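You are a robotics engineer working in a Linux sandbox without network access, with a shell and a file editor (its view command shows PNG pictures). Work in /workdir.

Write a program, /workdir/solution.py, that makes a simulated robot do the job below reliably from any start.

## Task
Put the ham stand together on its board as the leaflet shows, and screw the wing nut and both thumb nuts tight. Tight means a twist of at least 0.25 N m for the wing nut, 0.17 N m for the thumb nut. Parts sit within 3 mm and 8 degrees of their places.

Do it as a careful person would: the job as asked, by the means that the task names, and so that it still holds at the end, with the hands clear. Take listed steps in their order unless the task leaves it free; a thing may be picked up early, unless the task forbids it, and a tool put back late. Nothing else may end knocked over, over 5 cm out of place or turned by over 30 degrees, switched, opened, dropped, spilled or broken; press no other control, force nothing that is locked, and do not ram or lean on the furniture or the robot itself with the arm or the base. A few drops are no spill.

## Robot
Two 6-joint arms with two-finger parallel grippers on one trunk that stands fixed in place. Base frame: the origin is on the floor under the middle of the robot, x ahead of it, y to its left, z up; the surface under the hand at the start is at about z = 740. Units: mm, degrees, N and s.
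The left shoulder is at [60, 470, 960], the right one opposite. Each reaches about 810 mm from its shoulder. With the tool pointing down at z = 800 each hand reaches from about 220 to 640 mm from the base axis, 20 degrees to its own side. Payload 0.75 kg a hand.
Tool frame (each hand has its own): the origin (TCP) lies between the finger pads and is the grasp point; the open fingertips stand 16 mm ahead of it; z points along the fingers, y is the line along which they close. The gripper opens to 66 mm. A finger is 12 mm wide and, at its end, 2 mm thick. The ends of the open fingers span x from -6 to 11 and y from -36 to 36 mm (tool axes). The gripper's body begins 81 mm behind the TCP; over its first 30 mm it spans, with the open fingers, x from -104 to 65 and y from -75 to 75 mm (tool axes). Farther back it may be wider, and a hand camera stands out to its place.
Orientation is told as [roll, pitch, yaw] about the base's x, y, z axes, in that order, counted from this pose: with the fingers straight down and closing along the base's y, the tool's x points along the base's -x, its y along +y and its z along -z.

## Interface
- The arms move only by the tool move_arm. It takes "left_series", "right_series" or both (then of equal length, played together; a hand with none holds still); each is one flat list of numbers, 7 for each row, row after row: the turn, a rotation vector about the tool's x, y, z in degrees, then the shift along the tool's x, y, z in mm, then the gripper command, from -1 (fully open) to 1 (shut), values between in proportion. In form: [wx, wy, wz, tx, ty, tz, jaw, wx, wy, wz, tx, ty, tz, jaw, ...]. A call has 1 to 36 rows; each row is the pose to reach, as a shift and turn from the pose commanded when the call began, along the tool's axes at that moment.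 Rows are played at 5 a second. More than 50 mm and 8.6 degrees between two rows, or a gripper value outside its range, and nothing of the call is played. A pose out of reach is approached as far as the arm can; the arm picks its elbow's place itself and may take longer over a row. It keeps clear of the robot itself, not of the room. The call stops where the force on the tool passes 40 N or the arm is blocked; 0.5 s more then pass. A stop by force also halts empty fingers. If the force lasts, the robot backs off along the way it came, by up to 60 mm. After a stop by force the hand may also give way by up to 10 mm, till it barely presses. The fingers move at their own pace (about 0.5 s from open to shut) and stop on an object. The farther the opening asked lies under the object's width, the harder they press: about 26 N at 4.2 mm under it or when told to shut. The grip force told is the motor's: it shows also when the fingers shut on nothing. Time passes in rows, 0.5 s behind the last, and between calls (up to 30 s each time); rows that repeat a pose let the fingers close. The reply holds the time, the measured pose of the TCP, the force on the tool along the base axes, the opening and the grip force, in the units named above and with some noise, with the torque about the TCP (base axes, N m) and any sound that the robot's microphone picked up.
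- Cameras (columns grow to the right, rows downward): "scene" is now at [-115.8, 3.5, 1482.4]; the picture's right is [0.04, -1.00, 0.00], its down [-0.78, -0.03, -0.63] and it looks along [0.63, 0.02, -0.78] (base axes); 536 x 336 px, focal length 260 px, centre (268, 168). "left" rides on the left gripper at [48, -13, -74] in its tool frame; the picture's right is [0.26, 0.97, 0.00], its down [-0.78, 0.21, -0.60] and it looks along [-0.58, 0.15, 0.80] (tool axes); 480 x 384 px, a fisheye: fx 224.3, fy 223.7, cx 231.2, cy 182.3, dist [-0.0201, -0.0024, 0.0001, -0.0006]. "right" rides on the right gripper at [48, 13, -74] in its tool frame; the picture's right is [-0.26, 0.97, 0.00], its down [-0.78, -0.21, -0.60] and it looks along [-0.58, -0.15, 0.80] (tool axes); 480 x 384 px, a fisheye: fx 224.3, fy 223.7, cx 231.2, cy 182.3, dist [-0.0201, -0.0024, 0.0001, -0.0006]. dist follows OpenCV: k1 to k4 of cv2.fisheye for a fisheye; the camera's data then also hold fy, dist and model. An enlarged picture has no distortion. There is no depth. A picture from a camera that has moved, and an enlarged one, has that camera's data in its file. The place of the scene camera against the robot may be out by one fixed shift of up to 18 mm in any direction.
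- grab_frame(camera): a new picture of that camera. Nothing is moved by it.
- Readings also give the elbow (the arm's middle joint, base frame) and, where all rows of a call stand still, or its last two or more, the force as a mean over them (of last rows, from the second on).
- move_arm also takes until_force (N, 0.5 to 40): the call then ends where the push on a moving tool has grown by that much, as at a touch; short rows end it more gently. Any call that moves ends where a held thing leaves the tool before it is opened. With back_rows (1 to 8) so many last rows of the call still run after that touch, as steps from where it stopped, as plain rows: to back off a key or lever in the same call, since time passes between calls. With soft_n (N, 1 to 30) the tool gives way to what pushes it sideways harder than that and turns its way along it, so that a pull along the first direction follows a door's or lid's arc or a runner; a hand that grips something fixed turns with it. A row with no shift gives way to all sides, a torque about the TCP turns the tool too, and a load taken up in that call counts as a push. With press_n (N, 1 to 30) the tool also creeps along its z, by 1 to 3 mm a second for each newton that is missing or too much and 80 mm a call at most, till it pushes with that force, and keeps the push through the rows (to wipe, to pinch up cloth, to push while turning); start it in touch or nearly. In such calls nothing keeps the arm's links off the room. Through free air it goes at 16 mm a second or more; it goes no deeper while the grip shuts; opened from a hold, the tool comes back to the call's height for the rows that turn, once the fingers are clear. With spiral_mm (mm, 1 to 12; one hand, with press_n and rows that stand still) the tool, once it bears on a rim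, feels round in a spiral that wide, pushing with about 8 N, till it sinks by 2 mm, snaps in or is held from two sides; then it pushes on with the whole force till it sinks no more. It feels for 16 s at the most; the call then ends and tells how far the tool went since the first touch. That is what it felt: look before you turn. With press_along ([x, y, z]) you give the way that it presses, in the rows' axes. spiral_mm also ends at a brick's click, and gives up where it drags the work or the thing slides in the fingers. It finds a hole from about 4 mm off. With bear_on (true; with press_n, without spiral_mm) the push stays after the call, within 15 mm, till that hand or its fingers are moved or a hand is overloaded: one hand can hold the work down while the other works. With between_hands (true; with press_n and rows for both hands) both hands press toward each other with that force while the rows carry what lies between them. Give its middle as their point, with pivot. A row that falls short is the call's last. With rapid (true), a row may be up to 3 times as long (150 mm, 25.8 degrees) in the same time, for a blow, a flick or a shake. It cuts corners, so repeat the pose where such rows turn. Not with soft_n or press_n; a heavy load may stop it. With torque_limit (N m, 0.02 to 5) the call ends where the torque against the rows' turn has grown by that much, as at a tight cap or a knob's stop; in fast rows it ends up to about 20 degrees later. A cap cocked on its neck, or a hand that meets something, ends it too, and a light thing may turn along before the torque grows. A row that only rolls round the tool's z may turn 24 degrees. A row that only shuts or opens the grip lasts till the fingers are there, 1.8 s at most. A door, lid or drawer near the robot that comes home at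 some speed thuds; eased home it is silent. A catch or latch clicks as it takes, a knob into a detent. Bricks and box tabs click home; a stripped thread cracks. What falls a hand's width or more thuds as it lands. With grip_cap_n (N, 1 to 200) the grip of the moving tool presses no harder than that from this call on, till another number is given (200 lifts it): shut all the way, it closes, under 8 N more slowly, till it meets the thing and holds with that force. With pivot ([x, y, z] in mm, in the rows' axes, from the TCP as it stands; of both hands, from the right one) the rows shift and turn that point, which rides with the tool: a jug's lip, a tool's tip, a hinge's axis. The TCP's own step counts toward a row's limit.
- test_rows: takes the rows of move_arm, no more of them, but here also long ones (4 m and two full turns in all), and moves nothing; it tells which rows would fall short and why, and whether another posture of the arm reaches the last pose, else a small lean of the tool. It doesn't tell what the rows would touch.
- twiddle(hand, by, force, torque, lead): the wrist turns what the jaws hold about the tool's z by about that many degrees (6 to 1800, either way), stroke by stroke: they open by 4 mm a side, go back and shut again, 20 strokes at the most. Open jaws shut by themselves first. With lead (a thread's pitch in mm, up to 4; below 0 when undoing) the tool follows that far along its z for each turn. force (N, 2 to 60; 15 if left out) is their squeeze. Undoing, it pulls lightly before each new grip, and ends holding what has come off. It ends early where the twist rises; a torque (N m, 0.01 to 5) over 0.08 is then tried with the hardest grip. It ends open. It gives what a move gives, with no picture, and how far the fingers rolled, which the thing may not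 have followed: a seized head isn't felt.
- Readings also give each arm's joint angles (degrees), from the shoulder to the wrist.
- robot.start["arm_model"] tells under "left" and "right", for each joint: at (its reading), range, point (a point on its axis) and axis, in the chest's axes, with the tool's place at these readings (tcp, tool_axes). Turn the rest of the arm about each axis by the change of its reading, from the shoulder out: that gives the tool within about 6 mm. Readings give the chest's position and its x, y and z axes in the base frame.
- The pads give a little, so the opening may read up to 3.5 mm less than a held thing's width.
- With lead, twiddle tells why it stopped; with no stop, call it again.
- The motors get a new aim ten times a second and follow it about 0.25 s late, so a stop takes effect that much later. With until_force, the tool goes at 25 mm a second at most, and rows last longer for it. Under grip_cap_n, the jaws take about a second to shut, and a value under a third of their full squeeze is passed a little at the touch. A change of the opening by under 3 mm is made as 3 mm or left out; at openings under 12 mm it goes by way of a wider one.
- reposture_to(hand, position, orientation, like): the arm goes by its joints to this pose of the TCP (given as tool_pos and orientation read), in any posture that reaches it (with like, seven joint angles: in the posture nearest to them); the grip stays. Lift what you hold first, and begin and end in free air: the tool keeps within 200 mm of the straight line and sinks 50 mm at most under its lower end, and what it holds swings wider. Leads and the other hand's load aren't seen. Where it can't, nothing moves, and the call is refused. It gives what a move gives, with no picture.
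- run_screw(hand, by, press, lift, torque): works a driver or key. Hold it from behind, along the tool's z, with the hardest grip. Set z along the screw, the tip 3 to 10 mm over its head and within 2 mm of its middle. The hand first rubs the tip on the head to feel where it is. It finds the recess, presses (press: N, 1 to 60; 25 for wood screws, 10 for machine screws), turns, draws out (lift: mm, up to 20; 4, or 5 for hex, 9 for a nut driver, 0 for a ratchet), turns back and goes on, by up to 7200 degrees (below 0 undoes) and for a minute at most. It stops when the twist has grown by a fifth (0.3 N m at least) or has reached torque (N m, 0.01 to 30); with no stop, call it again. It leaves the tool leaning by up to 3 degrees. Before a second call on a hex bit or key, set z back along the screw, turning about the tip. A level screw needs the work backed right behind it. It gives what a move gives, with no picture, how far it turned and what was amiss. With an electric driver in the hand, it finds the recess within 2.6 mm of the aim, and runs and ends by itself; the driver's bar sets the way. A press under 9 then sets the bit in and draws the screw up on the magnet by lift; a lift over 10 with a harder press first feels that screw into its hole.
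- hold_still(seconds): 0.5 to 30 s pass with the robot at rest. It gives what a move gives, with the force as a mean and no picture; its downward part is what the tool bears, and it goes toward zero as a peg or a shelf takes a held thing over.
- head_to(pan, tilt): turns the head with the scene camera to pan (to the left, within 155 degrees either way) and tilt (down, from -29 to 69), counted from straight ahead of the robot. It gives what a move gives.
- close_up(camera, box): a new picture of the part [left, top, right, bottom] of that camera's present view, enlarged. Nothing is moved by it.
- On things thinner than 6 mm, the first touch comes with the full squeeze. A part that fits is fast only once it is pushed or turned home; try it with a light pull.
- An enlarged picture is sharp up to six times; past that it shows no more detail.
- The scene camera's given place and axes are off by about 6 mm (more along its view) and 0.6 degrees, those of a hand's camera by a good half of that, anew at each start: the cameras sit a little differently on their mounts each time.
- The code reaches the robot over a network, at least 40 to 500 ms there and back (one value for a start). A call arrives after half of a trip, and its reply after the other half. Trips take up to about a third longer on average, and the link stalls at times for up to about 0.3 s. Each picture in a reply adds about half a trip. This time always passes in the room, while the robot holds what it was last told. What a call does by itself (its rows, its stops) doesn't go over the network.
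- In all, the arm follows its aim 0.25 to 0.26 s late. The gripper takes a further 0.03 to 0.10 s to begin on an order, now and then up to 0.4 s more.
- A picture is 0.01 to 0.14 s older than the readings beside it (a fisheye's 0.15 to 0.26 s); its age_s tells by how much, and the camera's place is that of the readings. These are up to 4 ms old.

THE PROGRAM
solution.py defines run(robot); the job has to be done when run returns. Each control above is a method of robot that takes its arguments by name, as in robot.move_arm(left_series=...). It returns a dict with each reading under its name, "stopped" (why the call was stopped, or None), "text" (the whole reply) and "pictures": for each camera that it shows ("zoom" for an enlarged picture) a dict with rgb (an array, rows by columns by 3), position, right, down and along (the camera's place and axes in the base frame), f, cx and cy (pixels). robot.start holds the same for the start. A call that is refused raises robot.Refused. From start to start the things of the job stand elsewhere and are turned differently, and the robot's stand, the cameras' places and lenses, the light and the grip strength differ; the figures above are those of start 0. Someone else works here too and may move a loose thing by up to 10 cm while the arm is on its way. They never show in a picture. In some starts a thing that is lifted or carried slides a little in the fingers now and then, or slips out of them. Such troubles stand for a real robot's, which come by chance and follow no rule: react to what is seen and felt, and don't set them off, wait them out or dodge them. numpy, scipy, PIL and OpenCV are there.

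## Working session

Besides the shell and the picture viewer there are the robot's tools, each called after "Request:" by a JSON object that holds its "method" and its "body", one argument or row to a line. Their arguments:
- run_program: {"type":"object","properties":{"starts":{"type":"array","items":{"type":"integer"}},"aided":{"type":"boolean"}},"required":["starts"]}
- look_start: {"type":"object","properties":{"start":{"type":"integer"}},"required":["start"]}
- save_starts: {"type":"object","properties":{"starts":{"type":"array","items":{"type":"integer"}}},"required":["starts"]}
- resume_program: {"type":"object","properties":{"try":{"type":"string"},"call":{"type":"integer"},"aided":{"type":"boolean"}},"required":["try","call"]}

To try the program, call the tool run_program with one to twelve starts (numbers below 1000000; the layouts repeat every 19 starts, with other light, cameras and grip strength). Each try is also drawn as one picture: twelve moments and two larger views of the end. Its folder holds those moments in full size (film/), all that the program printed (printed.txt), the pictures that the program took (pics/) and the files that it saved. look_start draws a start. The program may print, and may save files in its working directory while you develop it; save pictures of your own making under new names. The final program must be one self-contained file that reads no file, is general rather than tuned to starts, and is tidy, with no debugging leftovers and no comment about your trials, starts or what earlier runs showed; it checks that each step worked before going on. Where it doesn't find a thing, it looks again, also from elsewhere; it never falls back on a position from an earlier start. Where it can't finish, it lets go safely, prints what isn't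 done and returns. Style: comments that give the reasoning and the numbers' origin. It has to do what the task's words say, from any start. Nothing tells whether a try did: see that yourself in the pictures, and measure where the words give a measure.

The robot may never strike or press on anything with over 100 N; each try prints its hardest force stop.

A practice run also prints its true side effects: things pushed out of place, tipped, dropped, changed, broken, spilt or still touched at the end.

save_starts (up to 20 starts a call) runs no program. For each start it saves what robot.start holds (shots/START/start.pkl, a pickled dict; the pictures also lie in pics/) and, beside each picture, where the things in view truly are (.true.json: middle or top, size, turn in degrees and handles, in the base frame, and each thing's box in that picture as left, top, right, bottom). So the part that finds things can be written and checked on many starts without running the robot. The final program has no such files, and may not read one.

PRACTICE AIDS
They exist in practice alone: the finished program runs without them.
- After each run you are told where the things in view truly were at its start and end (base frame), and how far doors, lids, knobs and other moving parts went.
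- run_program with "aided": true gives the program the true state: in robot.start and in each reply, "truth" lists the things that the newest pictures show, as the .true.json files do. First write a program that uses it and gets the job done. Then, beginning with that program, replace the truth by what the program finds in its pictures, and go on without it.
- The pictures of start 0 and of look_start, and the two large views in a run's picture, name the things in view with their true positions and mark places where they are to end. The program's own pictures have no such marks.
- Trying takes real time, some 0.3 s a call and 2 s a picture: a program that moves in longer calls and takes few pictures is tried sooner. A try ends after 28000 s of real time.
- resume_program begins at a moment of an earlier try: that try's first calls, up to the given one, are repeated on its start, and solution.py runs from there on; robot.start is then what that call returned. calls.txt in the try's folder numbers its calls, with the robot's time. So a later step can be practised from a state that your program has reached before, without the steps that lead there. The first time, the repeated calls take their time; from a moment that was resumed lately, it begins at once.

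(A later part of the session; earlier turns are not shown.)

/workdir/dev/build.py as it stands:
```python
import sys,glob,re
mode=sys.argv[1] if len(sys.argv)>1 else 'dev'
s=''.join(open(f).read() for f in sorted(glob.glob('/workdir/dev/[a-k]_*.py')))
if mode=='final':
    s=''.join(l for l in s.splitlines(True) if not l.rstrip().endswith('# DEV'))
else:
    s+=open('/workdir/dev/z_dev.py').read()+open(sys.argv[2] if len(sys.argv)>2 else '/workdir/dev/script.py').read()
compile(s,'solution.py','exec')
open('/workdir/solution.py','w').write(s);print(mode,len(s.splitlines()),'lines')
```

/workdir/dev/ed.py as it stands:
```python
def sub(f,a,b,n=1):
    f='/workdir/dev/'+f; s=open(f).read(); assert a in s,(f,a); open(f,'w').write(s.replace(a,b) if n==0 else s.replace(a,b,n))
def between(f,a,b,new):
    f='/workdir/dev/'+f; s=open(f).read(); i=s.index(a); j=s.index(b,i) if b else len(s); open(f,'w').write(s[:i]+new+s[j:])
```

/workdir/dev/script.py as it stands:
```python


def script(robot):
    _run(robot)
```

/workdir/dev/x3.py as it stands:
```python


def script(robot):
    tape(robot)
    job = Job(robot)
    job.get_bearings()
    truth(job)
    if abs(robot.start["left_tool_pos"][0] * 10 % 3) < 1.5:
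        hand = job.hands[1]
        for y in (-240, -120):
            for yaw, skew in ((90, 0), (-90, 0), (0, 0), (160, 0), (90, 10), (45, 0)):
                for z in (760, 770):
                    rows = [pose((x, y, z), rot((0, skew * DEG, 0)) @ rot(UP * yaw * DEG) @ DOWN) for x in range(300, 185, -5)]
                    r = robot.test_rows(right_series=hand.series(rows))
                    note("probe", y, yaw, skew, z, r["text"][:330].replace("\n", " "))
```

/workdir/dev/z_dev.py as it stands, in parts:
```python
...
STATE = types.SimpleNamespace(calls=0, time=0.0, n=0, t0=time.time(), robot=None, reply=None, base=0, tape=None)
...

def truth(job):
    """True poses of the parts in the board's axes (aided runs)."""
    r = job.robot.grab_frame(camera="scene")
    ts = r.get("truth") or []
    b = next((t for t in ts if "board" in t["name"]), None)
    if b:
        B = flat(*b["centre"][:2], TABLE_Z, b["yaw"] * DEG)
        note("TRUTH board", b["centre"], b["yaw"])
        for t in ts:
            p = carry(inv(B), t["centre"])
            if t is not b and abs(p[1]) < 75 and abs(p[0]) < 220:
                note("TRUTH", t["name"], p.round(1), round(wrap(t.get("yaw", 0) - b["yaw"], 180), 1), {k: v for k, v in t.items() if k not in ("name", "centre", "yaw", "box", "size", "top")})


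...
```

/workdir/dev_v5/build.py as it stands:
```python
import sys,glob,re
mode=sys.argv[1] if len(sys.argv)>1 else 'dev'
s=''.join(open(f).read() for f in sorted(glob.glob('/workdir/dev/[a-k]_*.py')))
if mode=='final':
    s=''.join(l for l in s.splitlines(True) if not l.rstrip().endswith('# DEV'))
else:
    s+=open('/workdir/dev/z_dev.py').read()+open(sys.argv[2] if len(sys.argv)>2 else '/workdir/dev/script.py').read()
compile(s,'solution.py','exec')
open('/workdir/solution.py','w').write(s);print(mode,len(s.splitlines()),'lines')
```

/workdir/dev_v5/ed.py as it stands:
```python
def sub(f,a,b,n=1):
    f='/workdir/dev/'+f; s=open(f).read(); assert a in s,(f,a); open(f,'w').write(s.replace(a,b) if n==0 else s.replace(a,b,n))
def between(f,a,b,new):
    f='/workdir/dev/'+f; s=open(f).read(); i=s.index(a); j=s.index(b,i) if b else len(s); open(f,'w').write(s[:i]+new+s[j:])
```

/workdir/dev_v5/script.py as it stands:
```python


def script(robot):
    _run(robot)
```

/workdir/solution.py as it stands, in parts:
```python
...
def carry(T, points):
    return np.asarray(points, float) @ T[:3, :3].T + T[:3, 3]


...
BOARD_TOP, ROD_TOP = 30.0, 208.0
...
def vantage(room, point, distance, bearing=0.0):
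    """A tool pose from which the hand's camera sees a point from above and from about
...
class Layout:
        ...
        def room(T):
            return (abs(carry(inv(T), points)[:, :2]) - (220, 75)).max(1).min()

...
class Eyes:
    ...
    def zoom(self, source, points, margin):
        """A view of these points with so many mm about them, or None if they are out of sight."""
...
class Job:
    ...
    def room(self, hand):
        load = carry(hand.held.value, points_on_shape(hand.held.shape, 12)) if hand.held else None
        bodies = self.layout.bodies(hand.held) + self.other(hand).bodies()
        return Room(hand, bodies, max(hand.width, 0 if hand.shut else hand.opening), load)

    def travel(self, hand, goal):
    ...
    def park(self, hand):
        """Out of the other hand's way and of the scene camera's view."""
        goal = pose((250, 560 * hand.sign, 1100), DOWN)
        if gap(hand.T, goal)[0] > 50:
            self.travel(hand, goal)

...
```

Request:
{"method": "run_program", "body": {
  "starts": [43,51,48,47,59,44,60,61,62,63,64,65]
}}

```text
start 43: the program ran to its end; ended at 0 s after 0 calls; force stops 0; side effects: none; picture: runs/030_start43/film.png
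truly, at the start (base frame, mm): ham stand board middle [508.0, 93.0, 844.0], turned -83.0 degrees; hip cradle middle [597.0, -285.0, 759.0], turned -73.0 degrees; drip dish middle [495.0, 385.0, 756.0], turned -90.0 degrees; dark upright middle [472.0, 543.0, 822.0], turned -58.0 degrees; stand arm middle [400.0, 471.0, 756.0], turned -90.0 degrees; hoof yoke middle [493.0, -205.0, 800.0], turned -90.0 degrees; clamp bar middle [325.0, -156.0, 746.0], turned 24.0 degrees; wing nut middle [382.0, 366.0, 756.0], turned -10.0 degrees; thumb nut middle [341.0, -286.0, 746.0], turned 72.0 degrees; thumb nut middle [512.0, -380.0, 752.0], turned -103.0 degrees; upright tray middle [450.0, 461.0, 746.0], turned -90.0 degrees; yoke tray middle [468.0, -280.0, 753.0], turned -90.0 degrees
truly, at the end (base frame, mm): ham stand board middle [508.0, 93.0, 844.0], turned -83.0 degrees; hip cradle middle [597.0, -285.0, 759.0], turned -73.0 degrees; drip dish middle [495.0, 385.0, 756.0], turned -90.0 degrees; dark upright middle [472.0, 543.0, 822.0], turned -58.0 degrees; stand arm middle [400.0, 471.0, 756.0], turned -90.0 degrees; hoof yoke middle [493.0, -205.0, 800.0], turned -90.0 degrees; clamp bar middle [325.0, -156.0, 746.0], turned 24.0 degrees; wing nut middle [382.0, 366.0, 756.0], turned -10.0 degrees; thumb nut middle [341.0, -286.0, 746.0], turned 72.0 degrees; thumb nut middle [512.0, -380.0, 752.0], turned -103.0 degrees; upright tray middle [450.0, 461.0, 746.0], turned -90.0 degrees; yoke tray middle [468.0, -280.0, 753.0], turned -90.0 degrees
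Traceback (most recent call last): | File "solution.py", line 2402, in run | File "solution.py", line 2421, in script | NameError: name 'tape' is not defined. Did you mean: 'type'?
end 0 calls 0.00 s 0 real

start 51: the program ran to its end; ended at 0 s after 0 calls; force stops 0; side effects: none; picture: runs/030_start51/film.png
truly, at the start (base frame, mm): ham stand board middle [463.0, -48.0, 844.0], turned -90.0 degrees; hip cradle middle [466.0, -448.0, 765.0], turned 13.0 degrees; drip dish middle [463.0, 235.0, 756.0], turned -90.0 degrees; dark upright middle [468.0, 380.0, 822.0], turned -90.0 degrees; stand arm middle [375.0, 300.0, 756.0], turned 89.0 degrees; hoof yoke middle [449.0, -357.0, 800.0], turned -91.0 degrees; clamp bar middle [364.0, -427.0, 752.0], turned -63.0 degrees; wing nut middle [446.0, 291.0, 756.0], turned -165.0 degrees; thumb nut middle [275.0, -298.0, 746.0], turned 142.0 degrees; thumb nut middle [359.0, -520.0, 752.0], turned -91.0 degrees; yoke tray middle [423.0, -431.0, 753.0], turned -91.0 degrees; upright tray middle [418.0, 310.0, 746.0], turned -90.0 degrees; ham stand leaflet middle [738.0, -121.0, 873.0], turned -86.0 degrees
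truly, at the end (base frame, mm): ham stand board middle [463.0, -48.0, 844.0], turned -90.0 degrees; hip cradle middle [466.0, -448.0, 765.0], turned 13.0 degrees; drip dish middle [463.0, 235.0, 756.0], turned -90.0 degrees; dark upright middle [468.0, 380.0, 822.0], turned -90.0 degrees; stand arm middle [375.0, 300.0, 756.0], turned 89.0 degrees; hoof yoke middle [449.0, -357.0, 800.0], turned -91.0 degrees; clamp bar middle [364.0, -427.0, 752.0], turned -63.0 degrees; wing nut middle [446.0, 291.0, 756.0], turned -165.0 degrees; thumb nut middle [275.0, -298.0, 746.0], turned 142.0 degrees; thumb nut middle [359.0, -520.0, 752.0], turned -91.0 degrees; yoke tray middle [423.0, -431.0, 753.0], turned -91.0 degrees; upright tray middle [418.0, 310.0, 746.0], turned -90.0 degrees; ham stand leaflet middle [738.0, -121.0, 873.0], turned -86.0 degrees
Traceback (most recent call last): | File "solution.py", line 2402, in run | File "solution.py", line 2421, in script | NameError: name 'tape' is not defined. Did you mean: 'type'?
end 0 calls 0.00 s 0 real

start 48: the program ran to its end; ended at 0 s after 0 calls; force stops 0; side effects: none; picture: runs/030_start48/film.png
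truly, at the start (base frame, mm): ham stand board middle [455.0, -22.0, 844.0], turned -91.0 degrees; hip cradle middle [453.0, -430.0, 765.0], turned -90.0 degrees; drip dish middle [463.0, 285.0, 756.0], turned -90.0 degrees; dark upright middle [468.0, 430.0, 822.0], turned -90.0 degrees; stand arm middle [368.0, 370.0, 756.0], turned -90.0 degrees; hoof yoke middle [443.0, -305.0, 800.0], turned -90.0 degrees; clamp bar middle [274.0, -290.0, 746.0], turned 52.0 degrees; wing nut middle [426.0, 364.0, 756.0], turned -46.0 degrees; thumb nut middle [532.0, -428.0, 746.0], turned -129.0 degrees; thumb nut middle [374.0, -448.0, 752.0], turned -108.0 degrees; yoke tray middle [418.0, -380.0, 753.0], turned -90.0 degrees; ham stand leaflet middle [702.0, -17.0, 873.0], turned -96.0 degrees; upright tray middle [418.0, 360.0, 746.0], turned -90.0 degrees
truly, at the end (base frame, mm): ham stand board middle [455.0, -22.0, 844.0], turned -91.0 degrees; hip cradle middle [453.0, -430.0, 765.0], turned -90.0 degrees; drip dish middle [463.0, 285.0, 756.0], turned -90.0 degrees; dark upright middle [468.0, 430.0, 822.0], turned -90.0 degrees; stand arm middle [368.0, 370.0, 756.0], turned -90.0 degrees; hoof yoke middle [443.0, -305.0, 800.0], turned -90.0 degrees; clamp bar middle [274.0, -290.0, 746.0], turned 52.0 degrees; wing nut middle [426.0, 364.0, 756.0], turned -46.0 degrees; thumb nut middle [532.0, -428.0, 746.0], turned -129.0 degrees; thumb nut middle [374.0, -448.0, 752.0], turned -108.0 degrees; yoke tray middle [418.0, -380.0, 753.0], turned -90.0 degrees; ham stand leaflet middle [702.0, -17.0, 873.0], turned -96.0 degrees; upright tray middle [418.0, 360.0, 746.0], turned -90.0 degrees
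Traceback (most recent call last): | File "solution.py", line 2402, in run | File "solution.py", line 2421, in script | NameError: name 'tape' is not defined. Did you mean: 'type'?
end 0 calls 0.00 s 0 real

start 47: the program ran to its end; ended at 0 s after 0 calls; force stops 0; side effects: none; picture: runs/030_start47/film.png
truly, at the start (base frame, mm): ham stand board middle [515.0, -20.0, 844.0], turned -93.0 degrees; hip cradle middle [502.0, -431.0, 765.0], turned -89.0 degrees; drip dish middle [513.0, 285.0, 756.0], turned -90.0 degrees; dark upright middle [518.0, 430.0, 822.0], turned -90.0 degrees; stand arm middle [418.0, 370.0, 756.0], turned -90.0 degrees; hoof yoke middle [490.0, -306.0, 800.0], turned -89.0 degrees; clamp bar middle [397.0, -333.0, 752.0], turned -89.0 degrees; wing nut middle [518.0, 355.0, 756.0], turned -90.0 degrees; thumb nut middle [320.0, -351.0, 746.0], turned 177.0 degrees; thumb nut middle [406.0, -472.0, 752.0], turned -89.0 degrees; upright tray middle [468.0, 360.0, 746.0], turned -90.0 degrees
truly, at the end (base frame, mm): ham stand board middle [515.0, -20.0, 844.0], turned -93.0 degrees; hip cradle middle [502.0, -431.0, 765.0], turned -89.0 degrees; drip dish middle [513.0, 285.0, 756.0], turned -90.0 degrees; dark upright middle [518.0, 430.0, 822.0], turned -90.0 degrees; stand arm middle [418.0, 370.0, 756.0], turned -90.0 degrees; hoof yoke middle [490.0, -306.0, 800.0], turned -89.0 degrees; clamp bar middle [397.0, -333.0, 752.0], turned -89.0 degrees; wing nut middle [518.0, 355.0, 756.0], turned -90.0 degrees; thumb nut middle [320.0, -351.0, 746.0], turned 177.0 degrees; thumb nut middle [406.0, -472.0, 752.0], turned -89.0 degrees; upright tray middle [468.0, 360.0, 746.0], turned -90.0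 degrees
Traceback (most recent call last): | File "solution.py", line 2402, in run | File "solution.py", line 2421, in script | NameError: name 'tape' is not defined. Did you mean: 'type'?
end 0 calls 0.00 s 0 real

start 59: the program ran to its end; ended at 0 s after 0 calls; force stops 0; side effects: none; picture: runs/030_start59/film.png
truly, at the start (base frame, mm): ham stand board middle [517.0, -24.0, 844.0], turned -89.0 degrees; hip cradle middle [516.0, -437.0, 765.0], turned -32.0 degrees; drip dish middle [499.0, 278.0, 756.0], turned -173.0 degrees; dark upright middle [518.0, 430.0, 822.0], turned -90.0 degrees; stand arm middle [418.0, 370.0, 756.0], turned -90.0 degrees; hoof yoke middle [493.0, -305.0, 800.0], turned -90.0 degrees; clamp bar middle [323.0, -433.0, 746.0], turned -90.0 degrees; wing nut middle [582.0, 337.0, 753.0], turned 174.0 degrees; thumb nut middle [590.0, -276.0, 746.0], turned -178.0 degrees; thumb nut middle [396.0, -473.0, 752.0], turned -117.0 degrees; yoke tray middle [468.0, -380.0, 753.0], turned -90.0 degrees; upright tray middle [468.0, 360.0, 746.0], turned -90.0 degrees
truly, at the end (base frame, mm): ham stand board middle [517.0, -24.0, 844.0], turned -89.0 degrees; hip cradle middle [516.0, -437.0, 765.0], turned -32.0 degrees; drip dish middle [499.0, 278.0, 756.0], turned -173.0 degrees; dark upright middle [518.0, 430.0, 822.0], turned -90.0 degrees; stand arm middle [418.0, 370.0, 756.0], turned -90.0 degrees; hoof yoke middle [493.0, -305.0, 800.0], turned -90.0 degrees; clamp bar middle [323.0, -433.0, 746.0], turned -90.0 degrees; wing nut middle [582.0, 337.0, 753.0], turned 174.0 degrees; thumb nut middle [590.0, -276.0, 746.0], turned -178.0 degrees; thumb nut middle [396.0, -473.0, 752.0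], turned -117.0 degrees; yoke tray middle [468.0, -380.0, 753.0], turned -90.0 degrees; upright tray middle [468.0, 360.0, 746.0], turned -90.0 degrees
Traceback (most recent call last): | File "solution.py", line 2402, in run | File "solution.py", line 2421, in script | NameError: name 'tape' is not defined. Did you mean: 'type'?
end 0 calls 0.00 s 0 real

start 44: the program ran to its end; ended at 0 s after 0 calls; force stops 0; side effects: none; picture: runs/030_start44/film.png
truly, at the start (base frame, mm): ham stand board middle [415.0, 85.0, 844.0], turned -94.0 degrees; hip cradle middle [388.0, -338.0, 765.0], turned -91.0 degrees; drip dish middle [401.0, 390.0, 756.0], turned -88.0 degrees; dark upright middle [369.0, 538.0, 822.0], turned 46.0 degrees; stand arm middle [303.0, 471.0, 756.0], turned -88.0 degrees; hoof yoke middle [380.0, -213.0, 800.0], turned -91.0 degrees; clamp bar middle [499.0, -215.0, 746.0], turned -101.0 degrees; wing nut middle [385.0, 473.0, 756.0], turned 18.0 degrees; thumb nut middle [291.0, -322.0, 752.0], turned -91.0 degrees; thumb nut middle [274.0, -373.0, 752.0], turned -64.0 degrees; ham stand leaflet middle [626.0, 88.0, 873.0], turned -87.0 degrees; yoke tray middle [354.0, -288.0, 753.0], turned -91.0 degrees; upright tray middle [354.0, 463.0, 746.0], turned -88.0 degrees
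truly, at the end (base frame, mm): ham stand board middle [415.0, 85.0, 844.0], turned -94.0 degrees; hip cradle middle [388.0, -338.0, 765.0], turned -91.0 degrees; drip dish middle [401.0, 390.0, 756.0], turned -88.0 degrees; dark upright middle [369.0, 538.0, 822.0], turned 46.0 degrees; stand arm middle [303.0, 471.0, 756.0], turned -88.0 degrees; hoof yoke middle [380.0, -213.0, 800.0], turned -91.0 degrees; clamp bar middle [499.0, -215.0, 746.0], turned -101.0 degrees; wing nut middle [385.0, 473.0, 756.0], turned 18.0 degrees; thumb nut middle [291.0, -322.0, 752.0], turned -91.0 degrees; thumb nut middle [274.0, -373.0, 752.0], turned -64.0 degrees; ham stand leaflet middle [626.0, 88.0, 873.0], turned -87.0 degrees; yoke tray middle [354.0, -288.0, 753.0], turned -91.0 degrees; upright tray middle [354.0, 463.0, 746.0], turned -88.0 degrees
Traceback (most recent call last): | File "solution.py", line 2402, in run | File "solution.py", line 2421, in script | NameError: name 'tape' is not defined. Did you mean: 'type'?
end 0 calls 0.00 s 0 real

start 60: the program ran to its end; ended at 0 s after 0 calls; force stops 0; side effects: none; picture: runs/030_start60/film.png
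truly, at the start (base frame, mm): ham stand board middle [512.0, -5.0, 844.0], turned -92.0 degrees; hip cradle middle [522.0, -425.0, 765.0], turned -77.0 degrees; drip dish middle [478.0, 288.0, 756.0], turned -89.0 degrees; dark upright middle [488.0, 391.0, 822.0], turned -80.0 degrees; stand arm middle [382.0, 372.0, 756.0], turned -89.0 degrees; hoof yoke middle [485.0, -306.0, 800.0], turned -77.0 degrees; clamp bar middle [316.0, -282.0, 746.0], turned -98.0 degrees; wing nut middle [433.0, 358.0, 756.0], turned 116.0 degrees; thumb nut middle [313.0, -427.0, 746.0], turned -16.0 degrees; thumb nut middle [445.0, -452.0, 752.0], turned 87.0 degrees; upright tray middle [433.0, 362.0, 746.0], turned -89.0 degrees; yoke tray middle [477.0, -384.0, 753.0], turned -77.0 degrees
truly, at the end (base frame, mm): ham stand board middle [512.0, -5.0, 844.0], turned -92.0 degrees; hip cradle middle [522.0, -425.0, 765.0], turned -77.0 degrees; drip dish middle [478.0, 288.0, 756.0], turned -89.0 degrees; dark upright middle [488.0, 391.0, 822.0], turned -80.0 degrees; stand arm middle [382.0, 372.0, 756.0], turned -89.0 degrees; hoof yoke middle [485.0, -306.0, 800.0], turned -77.0 degrees; clamp bar middle [316.0, -282.0, 746.0], turned -98.0 degrees; wing nut middle [433.0, 358.0, 756.0], turned 116.0 degrees; thumb nut middle [313.0, -427.0, 746.0], turned -16.0 degrees; thumb nut middle [445.0, -452.0, 752.0], turned 87.0 degrees; upright tray middle [433.0, 362.0, 746.0], turned -89.0 degrees; yoke tray middle [477.0, -384.0, 753.0], turned -77.0 degrees
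Traceback (most recent call last): | File "solution.py", line 2402, in run | File "solution.py", line 2421, in script | NameError: name 'tape' is not defined. Did you mean: 'type'?
end 0 calls 0.00 s 0 real

start 61: the program ran to its end; ended at 0 s after 0 calls; force stops 0; side effects: none; picture: runs/030_start61/film.png
truly, at the start (base frame, mm): ham stand board middle [467.0, 96.0, 844.0], turned -94.0 degrees; hip cradle middle [548.0, -285.0, 759.0], turned 89.0 degrees; drip dish middle [463.0, 385.0, 756.0], turned -90.0 degrees; dark upright middle [468.0, 530.0, 822.0], turned -90.0 degrees; stand arm middle [368.0, 470.0, 756.0], turned -90.0 degrees; hoof yoke middle [430.0, -196.0, 800.0], turned -92.0 degrees; clamp bar middle [374.0, -252.0, 752.0], turned -174.0 degrees; wing nut middle [425.0, 453.0, 756.0], turned 156.0 degrees; thumb nut middle [420.0, -319.0, 752.0], turned 22.0 degrees; thumb nut middle [337.0, -357.0, 752.0], turned -92.0 degrees; yoke tray middle [402.0, -270.0, 753.0], turned -92.0 degrees; upright tray middle [418.0, 460.0, 746.0], turned -90.0 degrees
truly, at the end (base frame, mm): ham stand board middle [467.0, 96.0, 844.0], turned -94.0 degrees; hip cradle middle [548.0, -285.0, 759.0], turned 89.0 degrees; drip dish middle [463.0, 385.0, 756.0], turned -90.0 degrees; dark upright middle [468.0, 530.0, 822.0], turned -90.0 degrees; stand arm middle [368.0, 470.0, 756.0], turned -90.0 degrees; hoof yoke middle [430.0, -196.0, 800.0], turned -92.0 degrees; clamp bar middle [374.0, -252.0, 752.0], turned -174.0 degrees; wing nut middle [425.0, 453.0, 756.0], turned 156.0 degrees; thumb nut middle [420.0, -319.0, 752.0], turned 22.0 degrees; thumb nut middle [337.0, -357.0, 752.0], turned -92.0 degrees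; yoke tray middle [402.0, -270.0, 753.0], turned -92.0 degrees; upright tray middle [418.0, 460.0, 746.0], turned -90.0 degrees
Traceback (most recent call last): | File "solution.py", line 2402, in run | File "solution.py", line 2421, in script | NameError: name 'tape' is not defined. Did you mean: 'type'?
end 0 calls 0.00 s 0 real

start 62: the program ran to its end; ended at 0 s after 0 calls; force stops 0; side effects: none; picture: runs/030_start62/film.png
truly, at the start (base frame, mm): ham stand board middle [508.0, 93.0, 844.0], turned -83.0 degrees; hip cradle middle [597.0, -285.0, 759.0], turned -73.0 degrees; drip dish middle [495.0, 385.0, 756.0], turned -90.0 degrees; dark upright middle [472.0, 543.0, 822.0], turned -58.0 degrees; stand arm middle [401.0, 471.0, 756.0], turned -90.0 degrees; hoof yoke middle [493.0, -205.0, 800.0], turned -90.0 degrees; clamp bar middle [325.0, -156.0, 746.0], turned 24.0 degrees; wing nut middle [382.0, 366.0, 756.0], turned -10.0 degrees; thumb nut middle [341.0, -286.0, 746.0], turned 72.0 degrees; thumb nut middle [512.0, -380.0, 752.0], turned -103.0 degrees; yoke tray middle [468.0, -280.0, 753.0], turned -90.0 degrees
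truly, at the end (base frame, mm): ham stand board middle [508.0, 93.0, 844.0], turned -83.0 degrees; hip cradle middle [597.0, -285.0, 759.0], turned -73.0 degrees; drip dish middle [495.0, 385.0, 756.0], turned -90.0 degrees; dark upright middle [472.0, 543.0, 822.0], turned -58.0 degrees; stand arm middle [401.0, 471.0, 756.0], turned -90.0 degrees; hoof yoke middle [493.0, -205.0, 800.0], turned -90.0 degrees; clamp bar middle [325.0, -156.0, 746.0], turned 24.0 degrees; wing nut middle [382.0, 366.0, 756.0], turned -10.0 degrees; thumb nut middle [341.0, -286.0, 746.0], turned 72.0 degrees; thumb nut middle [512.0, -380.0, 752.0], turned -103.0 degrees; yoke tray middle [468.0, -280.0, 753.0], turned -90.0 degrees
Traceback (most recent call last): | File "solution.py", line 2402, in run | File "solution.py", line 2421, in script | NameError: name 'tape' is not defined. Did you mean: 'type'?
end 0 calls 0.00 s 0 real

start 63: the program ran to its end; ended at 0 s after 0 calls; force stops 0; side effects: none; picture: runs/030_start63/film.png
truly, at the start (base frame, mm): ham stand board middle [415.0, 85.0, 844.0], turned -94.0 degrees; hip cradle middle [388.0, -338.0, 765.0], turned -91.0 degrees; drip dish middle [401.0, 390.0, 756.0], turned -88.0 degrees; dark upright middle [369.0, 538.0, 822.0], turned 46.0 degrees; stand arm middle [303.0, 471.0, 756.0], turned -88.0 degrees; hoof yoke middle [380.0, -213.0, 800.0], turned -91.0 degrees; clamp bar middle [499.0, -215.0, 746.0], turned -101.0 degrees; wing nut middle [385.0, 473.0, 756.0], turned 18.0 degrees; thumb nut middle [291.0, -322.0, 752.0], turned -91.0 degrees; thumb nut middle [274.0, -373.0, 752.0], turned -64.0 degrees; upright tray middle [354.0, 463.0, 746.0], turned -88.0 degrees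; yoke tray middle [354.0, -288.0, 753.0], turned -91.0 degrees; ham stand leaflet middle [626.0, 88.0, 873.0], turned -87.0 degrees
truly, at the end (base frame, mm): ham stand board middle [415.0, 85.0, 844.0], turned -94.0 degrees; hip cradle middle [388.0, -338.0, 765.0], turned -91.0 degrees; drip dish middle [401.0, 390.0, 756.0], turned -88.0 degrees; dark upright middle [369.0, 538.0, 822.0], turned 46.0 degrees; stand arm middle [303.0, 471.0, 756.0], turned -88.0 degrees; hoof yoke middle [380.0, -213.0, 800.0], turned -91.0 degrees; clamp bar middle [499.0, -215.0, 746.0], turned -101.0 degrees; wing nut middle [385.0, 473.0, 756.0], turned 18.0 degrees; thumb nut middle [291.0, -322.0, 752.0], turned -91.0 degrees; thumb nut middle [274.0, -373.0, 752.0], turned -64.0 degrees; upright tray middle [354.0, 463.0, 746.0], turned -88.0 degrees; yoke tray middle [354.0, -288.0, 753.0], turned -91.0 degrees; ham stand leaflet middle [626.0, 88.0, 873.0], turned -87.0 degrees
Traceback (most recent call last): | File "solution.py", line 2402, in run | File "solution.py", line 2421, in script | NameError: name 'tape' is not defined. Did you mean: 'type'?
end 0 calls 0.00 s 0 real

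start 64: the program ran to its end; ended at 0 s after 0 calls; force stops 0; side effects: none; picture: runs/030_start64/film.png
truly, at the start (base frame, mm): ham stand board middle [449.0, -13.0, 844.0], turned -115.0 degrees; hip cradle middle [513.0, -403.0, 765.0], turned 80.0 degrees; drip dish middle [486.0, 274.0, 756.0], turned 106.0 degrees; dark upright middle [518.0, 430.0, 822.0], turned -90.0 degrees; stand arm middle [418.0, 370.0, 756.0], turned -90.0 degrees; hoof yoke middle [508.0, -311.0, 800.0], turned -85.0 degrees; clamp bar middle [418.0, -344.0, 752.0], turned -85.0 degrees; wing nut middle [525.0, 334.0, 756.0], turned -5.0 degrees; thumb nut middle [325.0, -384.0, 746.0], turned -79.0 degrees; thumb nut middle [436.0, -483.0, 752.0], turned -85.0 degrees; upright tray middle [468.0, 360.0, 746.0], turned -90.0 degrees; yoke tray middle [490.0, -388.0, 753.0], turned -85.0 degrees
truly, at the end (base frame, mm): ham stand board middle [449.0, -13.0, 844.0], turned -115.0 degrees; hip cradle middle [513.0, -403.0, 765.0], turned 80.0 degrees; drip dish middle [486.0, 274.0, 756.0], turned 106.0 degrees; dark upright middle [518.0, 430.0, 822.0], turned -90.0 degrees; stand arm middle [418.0, 370.0, 756.0], turned -90.0 degrees; hoof yoke middle [508.0, -311.0, 800.0], turned -85.0 degrees; clamp bar middle [418.0, -344.0, 752.0], turned -85.0 degrees; wing nut middle [525.0, 334.0, 756.0], turned -5.0 degrees; thumb nut middle [325.0, -384.0, 746.0], turned -79.0 degrees; thumb nut middle [436.0, -483.0, 752.0], turned -85.0 degrees; upright tray middle [468.0, 360.0, 746.0], turned -90.0 degrees; yoke tray middle [490.0, -388.0, 753.0], turned -85.0 degrees
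Traceback (most recent call last): | File "solution.py", line 2402, in run | File "solution.py", line 2421, in script | NameError: name 'tape' is not defined. Did you mean: 'type'?
end 0 calls 0.00 s 0 real

start 65: the program ran to its end; ended at 0 s after 0 calls; force stops 0; side effects: none; picture: runs/030_start65/film.png
truly, at the start (base frame, mm): ham stand board middle [458.0, 40.0, 844.0], turned -90.0 degrees; hip cradle middle [453.0, -380.0, 765.0], turned -90.0 degrees; drip dish middle [446.0, 327.0, 756.0], turned -102.0 degrees; dark upright middle [493.0, 419.0, 822.0], turned 85.0 degrees; stand arm middle [381.0, 440.0, 756.0], turned 71.0 degrees; hoof yoke middle [443.0, -255.0, 800.0], turned -90.0 degrees; clamp bar middle [309.0, -192.0, 746.0], turned -128.0 degrees; wing nut middle [524.0, 307.0, 750.0], turned 169.0 degrees; thumb nut middle [302.0, -338.0, 746.0], turned 19.0 degrees; thumb nut middle [325.0, -463.0, 746.0], turned 171.0 degrees; upright tray middle [418.0, 410.0, 746.0], turned -102.0 degrees; yoke tray middle [418.0, -330.0, 753.0], turned -90.0 degrees; ham stand leaflet middle [734.0, -41.0, 873.0], turned -101.0 degrees
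truly, at the end (base frame, mm): ham stand board middle [458.0, 40.0, 844.0], turned -90.0 degrees; hip cradle middle [453.0, -380.0, 765.0], turned -90.0 degrees; drip dish middle [446.0, 327.0, 756.0], turned -102.0 degrees; dark upright middle [493.0, 419.0, 822.0], turned 85.0 degrees; stand arm middle [381.0, 440.0, 756.0], turned 71.0 degrees; hoof yoke middle [443.0, -255.0, 800.0], turned -90.0 degrees; clamp bar middle [309.0, -192.0, 746.0], turned -128.0 degrees; wing nut middle [524.0, 307.0, 750.0], turned 169.0 degrees; thumb nut middle [302.0, -338.0, 746.0], turned 19.0 degrees; thumb nut middle [325.0, -463.0, 746.0], turned 171.0 degrees; upright tray middle [418.0, 410.0, 746.0], turned -102.0 degrees; yoke tray middle [418.0, -330.0, 753.0], turned -90.0 degrees; ham stand leaflet middle [734.0, -41.0, 873.0], turned -101.0 degrees
Traceback (most recent call last): | File "solution.py", line 2402, in run | File "solution.py", line 2421, in script | NameError: name 'tape' is not defined. Did you mean: 'type'?
end 0 calls 0.00 s 0 real
```

```bash
cd /workdir/dev
cat >> z_dev.py <<'EOF'


def tape(robot):
    STATE.tape = open("tape.pkl", "wb")
    pickle.dump(dict(robot.start), STATE.tape)
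EOF
python3 - <<'EOF'
from ed import *
sub('x3.py','''    truth(job)
''','''    truth(job)
    board = job.table.board
    for hand in job.hands:
        for x, distance, bearing in ((-110, 240, 0), (-60, 300, -35), (-60, 300, 35), (-10, 280, 0), (90, 240, 0)):
            point = carry(board.T, (x, 0, BOARD_TOP))
            goal = vantage(job.room(hand), point, distance, bearing)
            if goal is not None:
                job.travel(hand, goal)
                job.eyes.zoom(hand, point, 200)
        job.park(hand)
''')
EOF
grep -n "tape" z_dev.py; python3 build.py dev x3.py; python3 -m pyflakes ../solution.py 2>&1 | head; tail -25 ../solution.py
```

```text
6:STATE = types.SimpleNamespace(calls=0, time=0.0, n=0, t0=time.time(), robot=None, reply=None, base=0, tape=None)
43:            if STATE.tape is not None:
46:                pickle.dump((name, kw, keep), STATE.tape); STATE.tape.flush()
141:def tape(robot):
142:    STATE.tape = open("tape.pkl", "wb")
143:    pickle.dump(dict(robot.start), STATE.tape)
dev 2446 lines
python3.13: No module named pyflakes
    pickle.dump(dict(robot.start), STATE.tape)


def script(robot):
    tape(robot)
    job = Job(robot)
    job.get_bearings()
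    truth(job)
    board = job.table.board
    for hand in job.hands:
        for x, distance, bearing in ((-110, 240, 0), (-60, 300, -35), (-60, 300, 35), (-10, 280, 0), (90, 240, 0)):
            point = carry(board.T, (x, 0, BOARD_TOP))
            goal = vantage(job.room(hand), point, distance, bearing)
            if goal is not None:
                job.travel(hand, goal)
                job.eyes.zoom(hand, point, 200)
        job.park(hand)
    if abs(robot.start["left_tool_pos"][0] * 10 % 3) < 1.5:
        hand = job.hands[1]
        for y in (-240, -120):
            for yaw, skew in ((90, 0), (-90, 0), (0, 0), (160, 0), (90, 10), (45, 0)):
                for z in (760, 770):
                    rows = [pose((x, y, z), rot((0, skew * DEG, 0)) @ rot(UP * yaw * DEG) @ DOWN) for x in range(300, 185, -5)]
                    r = robot.test_rows(right_series=hand.series(rows))
                    note("probe", y, yaw, skew, z, r["text"][:330].replace("\n", " "))
```

```bash
cd /workdir/dev; cat >> build.py <<'EOF'
import symtable,builtins
def walk(t):
    yield t
    for c in t.get_children(): yield from walk(c)
top=symtable.symtable(s,'s','exec'); have={x.get_name() for x in top.get_symbols() if x.is_assigned() or x.is_imported() or x.is_namespace()}|set(dir(builtins))
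used={x.get_name() for t in walk(top) for x in t.get_symbols() if x.is_referenced() and x.is_global()}
print('UNDEFINED',used-have) if used-have else 0
if mode=='final': print('unused',{n for n in have-used-set(dir(builtins))})
import re
attrs=set(re.findall(r'(?:self|job|hand|layout|eyes|table|belief)\.([a-z_]+)\(',s)); defs=set(re.findall(r'def ([a-z_]+)',s))
print('no def for',attrs-defs) if attrs-defs else 0
EOF
python3 build.py dev x3.py
```

```text
dev 2446 lines
```

Request:
{"method": "run_program", "body": {
  "starts": [43,51,48,47,59],
  "aided": true
}}

```text
start 43: the program ran to its end; ended at 132 s after 80 calls; force stops 0; side effects: none; picture: runs/031_start43/film.png
truly, at the start (base frame, mm): ham stand board middle [508.0, 93.0, 844.0], turned -83.0 degrees; hip cradle middle [597.0, -285.0, 759.0], turned -73.0 degrees; drip dish middle [495.0, 385.0, 756.0], turned -90.0 degrees; dark upright middle [472.0, 543.0, 822.0], turned -58.0 degrees; stand arm middle [400.0, 471.0, 756.0], turned -90.0 degrees; hoof yoke middle [493.0, -205.0, 800.0], turned -90.0 degrees; clamp bar middle [325.0, -156.0, 746.0], turned 24.0 degrees; wing nut middle [382.0, 366.0, 756.0], turned -10.0 degrees; thumb nut middle [341.0, -286.0, 746.0], turned 72.0 degrees; thumb nut middle [512.0, -380.0, 752.0], turned -103.0 degrees; upright tray middle [450.0, 461.0, 746.0], turned -90.0 degrees; yoke tray middle [468.0, -280.0, 753.0], turned -90.0 degrees
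truly, at the end (base frame, mm): ham stand board middle [508.0, 93.0, 844.0], turned -83.0 degrees; hip cradle middle [597.0, -285.0, 759.0], turned -73.0 degrees; drip dish middle [495.0, 385.0, 756.0], turned -90.0 degrees; dark upright middle [472.0, 543.0, 822.0], turned -58.0 degrees; stand arm middle [400.0, 471.0, 756.0], turned -90.0 degrees; hoof yoke middle [493.0, -205.0, 800.0], turned -90.0 degrees; clamp bar middle [325.0, -156.0, 746.0], turned 24.0 degrees; wing nut middle [382.0, 366.0, 756.0], turned -10.0 degrees; thumb nut middle [341.0, -286.0, 746.0], turned 72.0 degrees; thumb nut middle [512.0, -380.0, 752.0], turned -103.0 degrees; upright tray middle [450.0, 461.0, 746.0], turned -90.0 degrees
end 80 calls 127.20 s 162 real

start 51: the program ran to its end; ended at 115 s after 56 calls; force stops 0; side effects: none; picture: runs/031_start51/film.png
truly, at the start (base frame, mm): ham stand board middle [463.0, -48.0, 844.0], turned -90.0 degrees; hip cradle middle [466.0, -448.0, 765.0], turned 13.0 degrees; drip dish middle [463.0, 235.0, 756.0], turned -90.0 degrees; dark upright middle [468.0, 380.0, 822.0], turned -90.0 degrees; stand arm middle [375.0, 300.0, 756.0], turned 89.0 degrees; hoof yoke middle [449.0, -357.0, 800.0], turned -91.0 degrees; clamp bar middle [364.0, -427.0, 752.0], turned -63.0 degrees; wing nut middle [446.0, 291.0, 756.0], turned -165.0 degrees; thumb nut middle [275.0, -298.0, 746.0], turned 142.0 degrees; thumb nut middle [359.0, -520.0, 752.0], turned -91.0 degrees; yoke tray middle [423.0, -431.0, 753.0], turned -91.0 degrees; upright tray middle [418.0, 310.0, 746.0], turned -90.0 degrees; ham stand leaflet middle [738.0, -121.0, 873.0], turned -86.0 degrees
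truly, at the end (base frame, mm): ham stand board middle [463.0, -48.0, 844.0], turned -90.0 degrees; hip cradle middle [466.0, -448.0, 765.0], turned 13.0 degrees; drip dish middle [463.0, 235.0, 756.0], turned -90.0 degrees; dark upright middle [468.0, 380.0, 822.0], turned -90.0 degrees; stand arm middle [375.0, 300.0, 756.0], turned 89.0 degrees; hoof yoke middle [449.0, -357.0, 800.0], turned -91.0 degrees; clamp bar middle [364.0, -427.0, 752.0], turned -63.0 degrees; wing nut middle [446.0, 291.0, 756.0], turned -165.0 degrees; thumb nut middle [275.0, -298.0, 746.0], turned 142.0 degrees; thumb nut middle [359.0, -520.0, 752.0], turned -91.0 degrees; bundle of envelopes middle [260.0, 800.0, 807.0], turned 80.0 degrees; yoke tray middle [423.0, -431.0, 753.0], turned -91.0 degrees; snake plant middle [490.0, 830.0, 1050.0], turned 0.0 degrees; right hall console drawer middle [346.0, 770.0, 712.0], slid to 0.0 (shut 0.0, open 125.0)
truly, parts that move: right hall console drawer slides from 0 (shut) to 125 (open) mm: 0 at the start, 0 to 0 on the way, 0 at the end
end 56 calls 114.90 s 142 real

start 48: the program ran to its end; ended at 119 s after 80 calls; force stops 0; side effects: none; picture: runs/031_start48/film.png
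truly, at the start (base frame, mm): ham stand board middle [455.0, -22.0, 844.0], turned -91.0 degrees; hip cradle middle [453.0, -430.0, 765.0], turned -90.0 degrees; drip dish middle [463.0, 285.0, 756.0], turned -90.0 degrees; dark upright middle [468.0, 430.0, 822.0], turned -90.0 degrees; stand arm middle [368.0, 370.0, 756.0], turned -90.0 degrees; hoof yoke middle [443.0, -305.0, 800.0], turned -90.0 degrees; clamp bar middle [274.0, -290.0, 746.0], turned 52.0 degrees; wing nut middle [426.0, 364.0, 756.0], turned -46.0 degrees; thumb nut middle [532.0, -428.0, 746.0], turned -129.0 degrees; thumb nut middle [374.0, -448.0, 752.0], turned -108.0 degrees; yoke tray middle [418.0, -380.0, 753.0], turned -90.0 degrees; ham stand leaflet middle [702.0, -17.0, 873.0], turned -96.0 degrees; upright tray middle [418.0, 360.0, 746.0], turned -90.0 degrees
truly, at the end (base frame, mm): ham stand board middle [455.0, -22.0, 844.0], turned -91.0 degrees; hip cradle middle [453.0, -430.0, 765.0], turned -90.0 degrees; drip dish middle [463.0, 285.0, 756.0], turned -90.0 degrees; dark upright middle [468.0, 430.0, 822.0], turned -90.0 degrees; stand arm middle [368.0, 370.0, 756.0], turned -90.0 degrees; hoof yoke middle [443.0, -305.0, 800.0], turned -90.0 degrees; clamp bar middle [274.0, -290.0, 746.0], turned 52.0 degrees; wing nut middle [426.0, 364.0, 756.0], turned -46.0 degrees; thumb nut middle [532.0, -428.0, 746.0], turned -129.0 degrees; thumb nut middle [374.0, -448.0, 752.0], turned -108.0 degrees; bundle of envelopes middle [260.0, 850.0, 807.0], turned 80.0 degrees; yoke tray middle [418.0, -380.0, 753.0], turned -90.0 degrees; upright tray middle [418.0, 360.0, 746.0], turned -90.0 degrees
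end 80 calls 116.70 s 154 real

start 47: the program ran to its end; ended at 116 s after 80 calls; force stops 0; side effects: none; picture: runs/031_start47/film.png
truly, at the start (base frame, mm): ham stand board middle [515.0, -20.0, 844.0], turned -93.0 degrees; hip cradle middle [502.0, -431.0, 765.0], turned -89.0 degrees; drip dish middle [513.0, 285.0, 756.0], turned -90.0 degrees; dark upright middle [518.0, 430.0, 822.0], turned -90.0 degrees; stand arm middle [418.0, 370.0, 756.0], turned -90.0 degrees; hoof yoke middle [490.0, -306.0, 800.0], turned -89.0 degrees; clamp bar middle [397.0, -333.0, 752.0], turned -89.0 degrees; wing nut middle [518.0, 355.0, 756.0], turned -90.0 degrees; thumb nut middle [320.0, -351.0, 746.0], turned 177.0 degrees; thumb nut middle [406.0, -472.0, 752.0], turned -89.0 degrees; upright tray middle [468.0, 360.0, 746.0], turned -90.0 degrees
truly, at the end (base frame, mm): ham stand board middle [515.0, -20.0, 844.0], turned -93.0 degrees; hip cradle middle [502.0, -431.0, 765.0], turned -89.0 degrees; drip dish middle [513.0, 285.0, 756.0], turned -90.0 degrees; dark upright middle [518.0, 430.0, 822.0], turned -90.0 degrees; stand arm middle [418.0, 370.0, 756.0], turned -90.0 degrees; hoof yoke middle [490.0, -306.0, 800.0], turned -89.0 degrees; clamp bar middle [397.0, -333.0, 752.0], turned -89.0 degrees; thumb nut middle [320.0, -351.0, 746.0], turned 177.0 degrees; thumb nut middle [406.0, -472.0, 752.0], turned -89.0 degrees; bundle of envelopes middle [310.0, 850.0, 807.0], turned 80.0 degrees
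end 80 calls 114.60 s 151 real

start 59: the program ran to its end; ended at 142 s after 80 calls; force stops 0; side effects: none; picture: runs/031_start59/film.png
truly, at the start (base frame, mm): ham stand board middle [517.0, -24.0, 844.0], turned -89.0 degrees; hip cradle middle [516.0, -437.0, 765.0], turned -32.0 degrees; drip dish middle [499.0, 278.0, 756.0], turned -173.0 degrees; dark upright middle [518.0, 430.0, 822.0], turned -90.0 degrees; stand arm middle [418.0, 370.0, 756.0], turned -90.0 degrees; hoof yoke middle [493.0, -305.0, 800.0], turned -90.0 degrees; clamp bar middle [323.0, -433.0, 746.0], turned -90.0 degrees; wing nut middle [582.0, 337.0, 753.0], turned 174.0 degrees; thumb nut middle [590.0, -276.0, 746.0], turned -178.0 degrees; thumb nut middle [396.0, -473.0, 752.0], turned -117.0 degrees; yoke tray middle [468.0, -380.0, 753.0], turned -90.0 degrees; upright tray middle [468.0, 360.0, 746.0], turned -90.0 degrees
truly, at the end (base frame, mm): ham stand board middle [517.0, -24.0, 844.0], turned -89.0 degrees; hip cradle middle [516.0, -437.0, 765.0], turned -32.0 degrees; drip dish middle [499.0, 278.0, 756.0], turned -173.0 degrees; dark upright middle [518.0, 430.0, 822.0], turned -90.0 degrees; stand arm middle [418.0, 370.0, 756.0], turned -90.0 degrees; hoof yoke middle [493.0, -305.0, 800.0], turned -90.0 degrees; clamp bar middle [323.0, -433.0, 746.0], turned -90.0 degrees; wing nut middle [582.0, 337.0, 753.0], turned 174.0 degrees; thumb nut middle [590.0, -276.0, 746.0], turned -178.0 degrees; thumb nut middle [396.0, -473.0, 752.0], turned -117.0 degrees; bundle of envelopes middle [310.0, 850.0, 807.0], turned 80.0 degrees; coin middle [100.0, 848.0, 809.0], turned 80.0 degrees; trinket dish middle [100.0,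 870.0, 812.0], turned 0.0 degrees
end 80 calls 134.40 s 175 real
```

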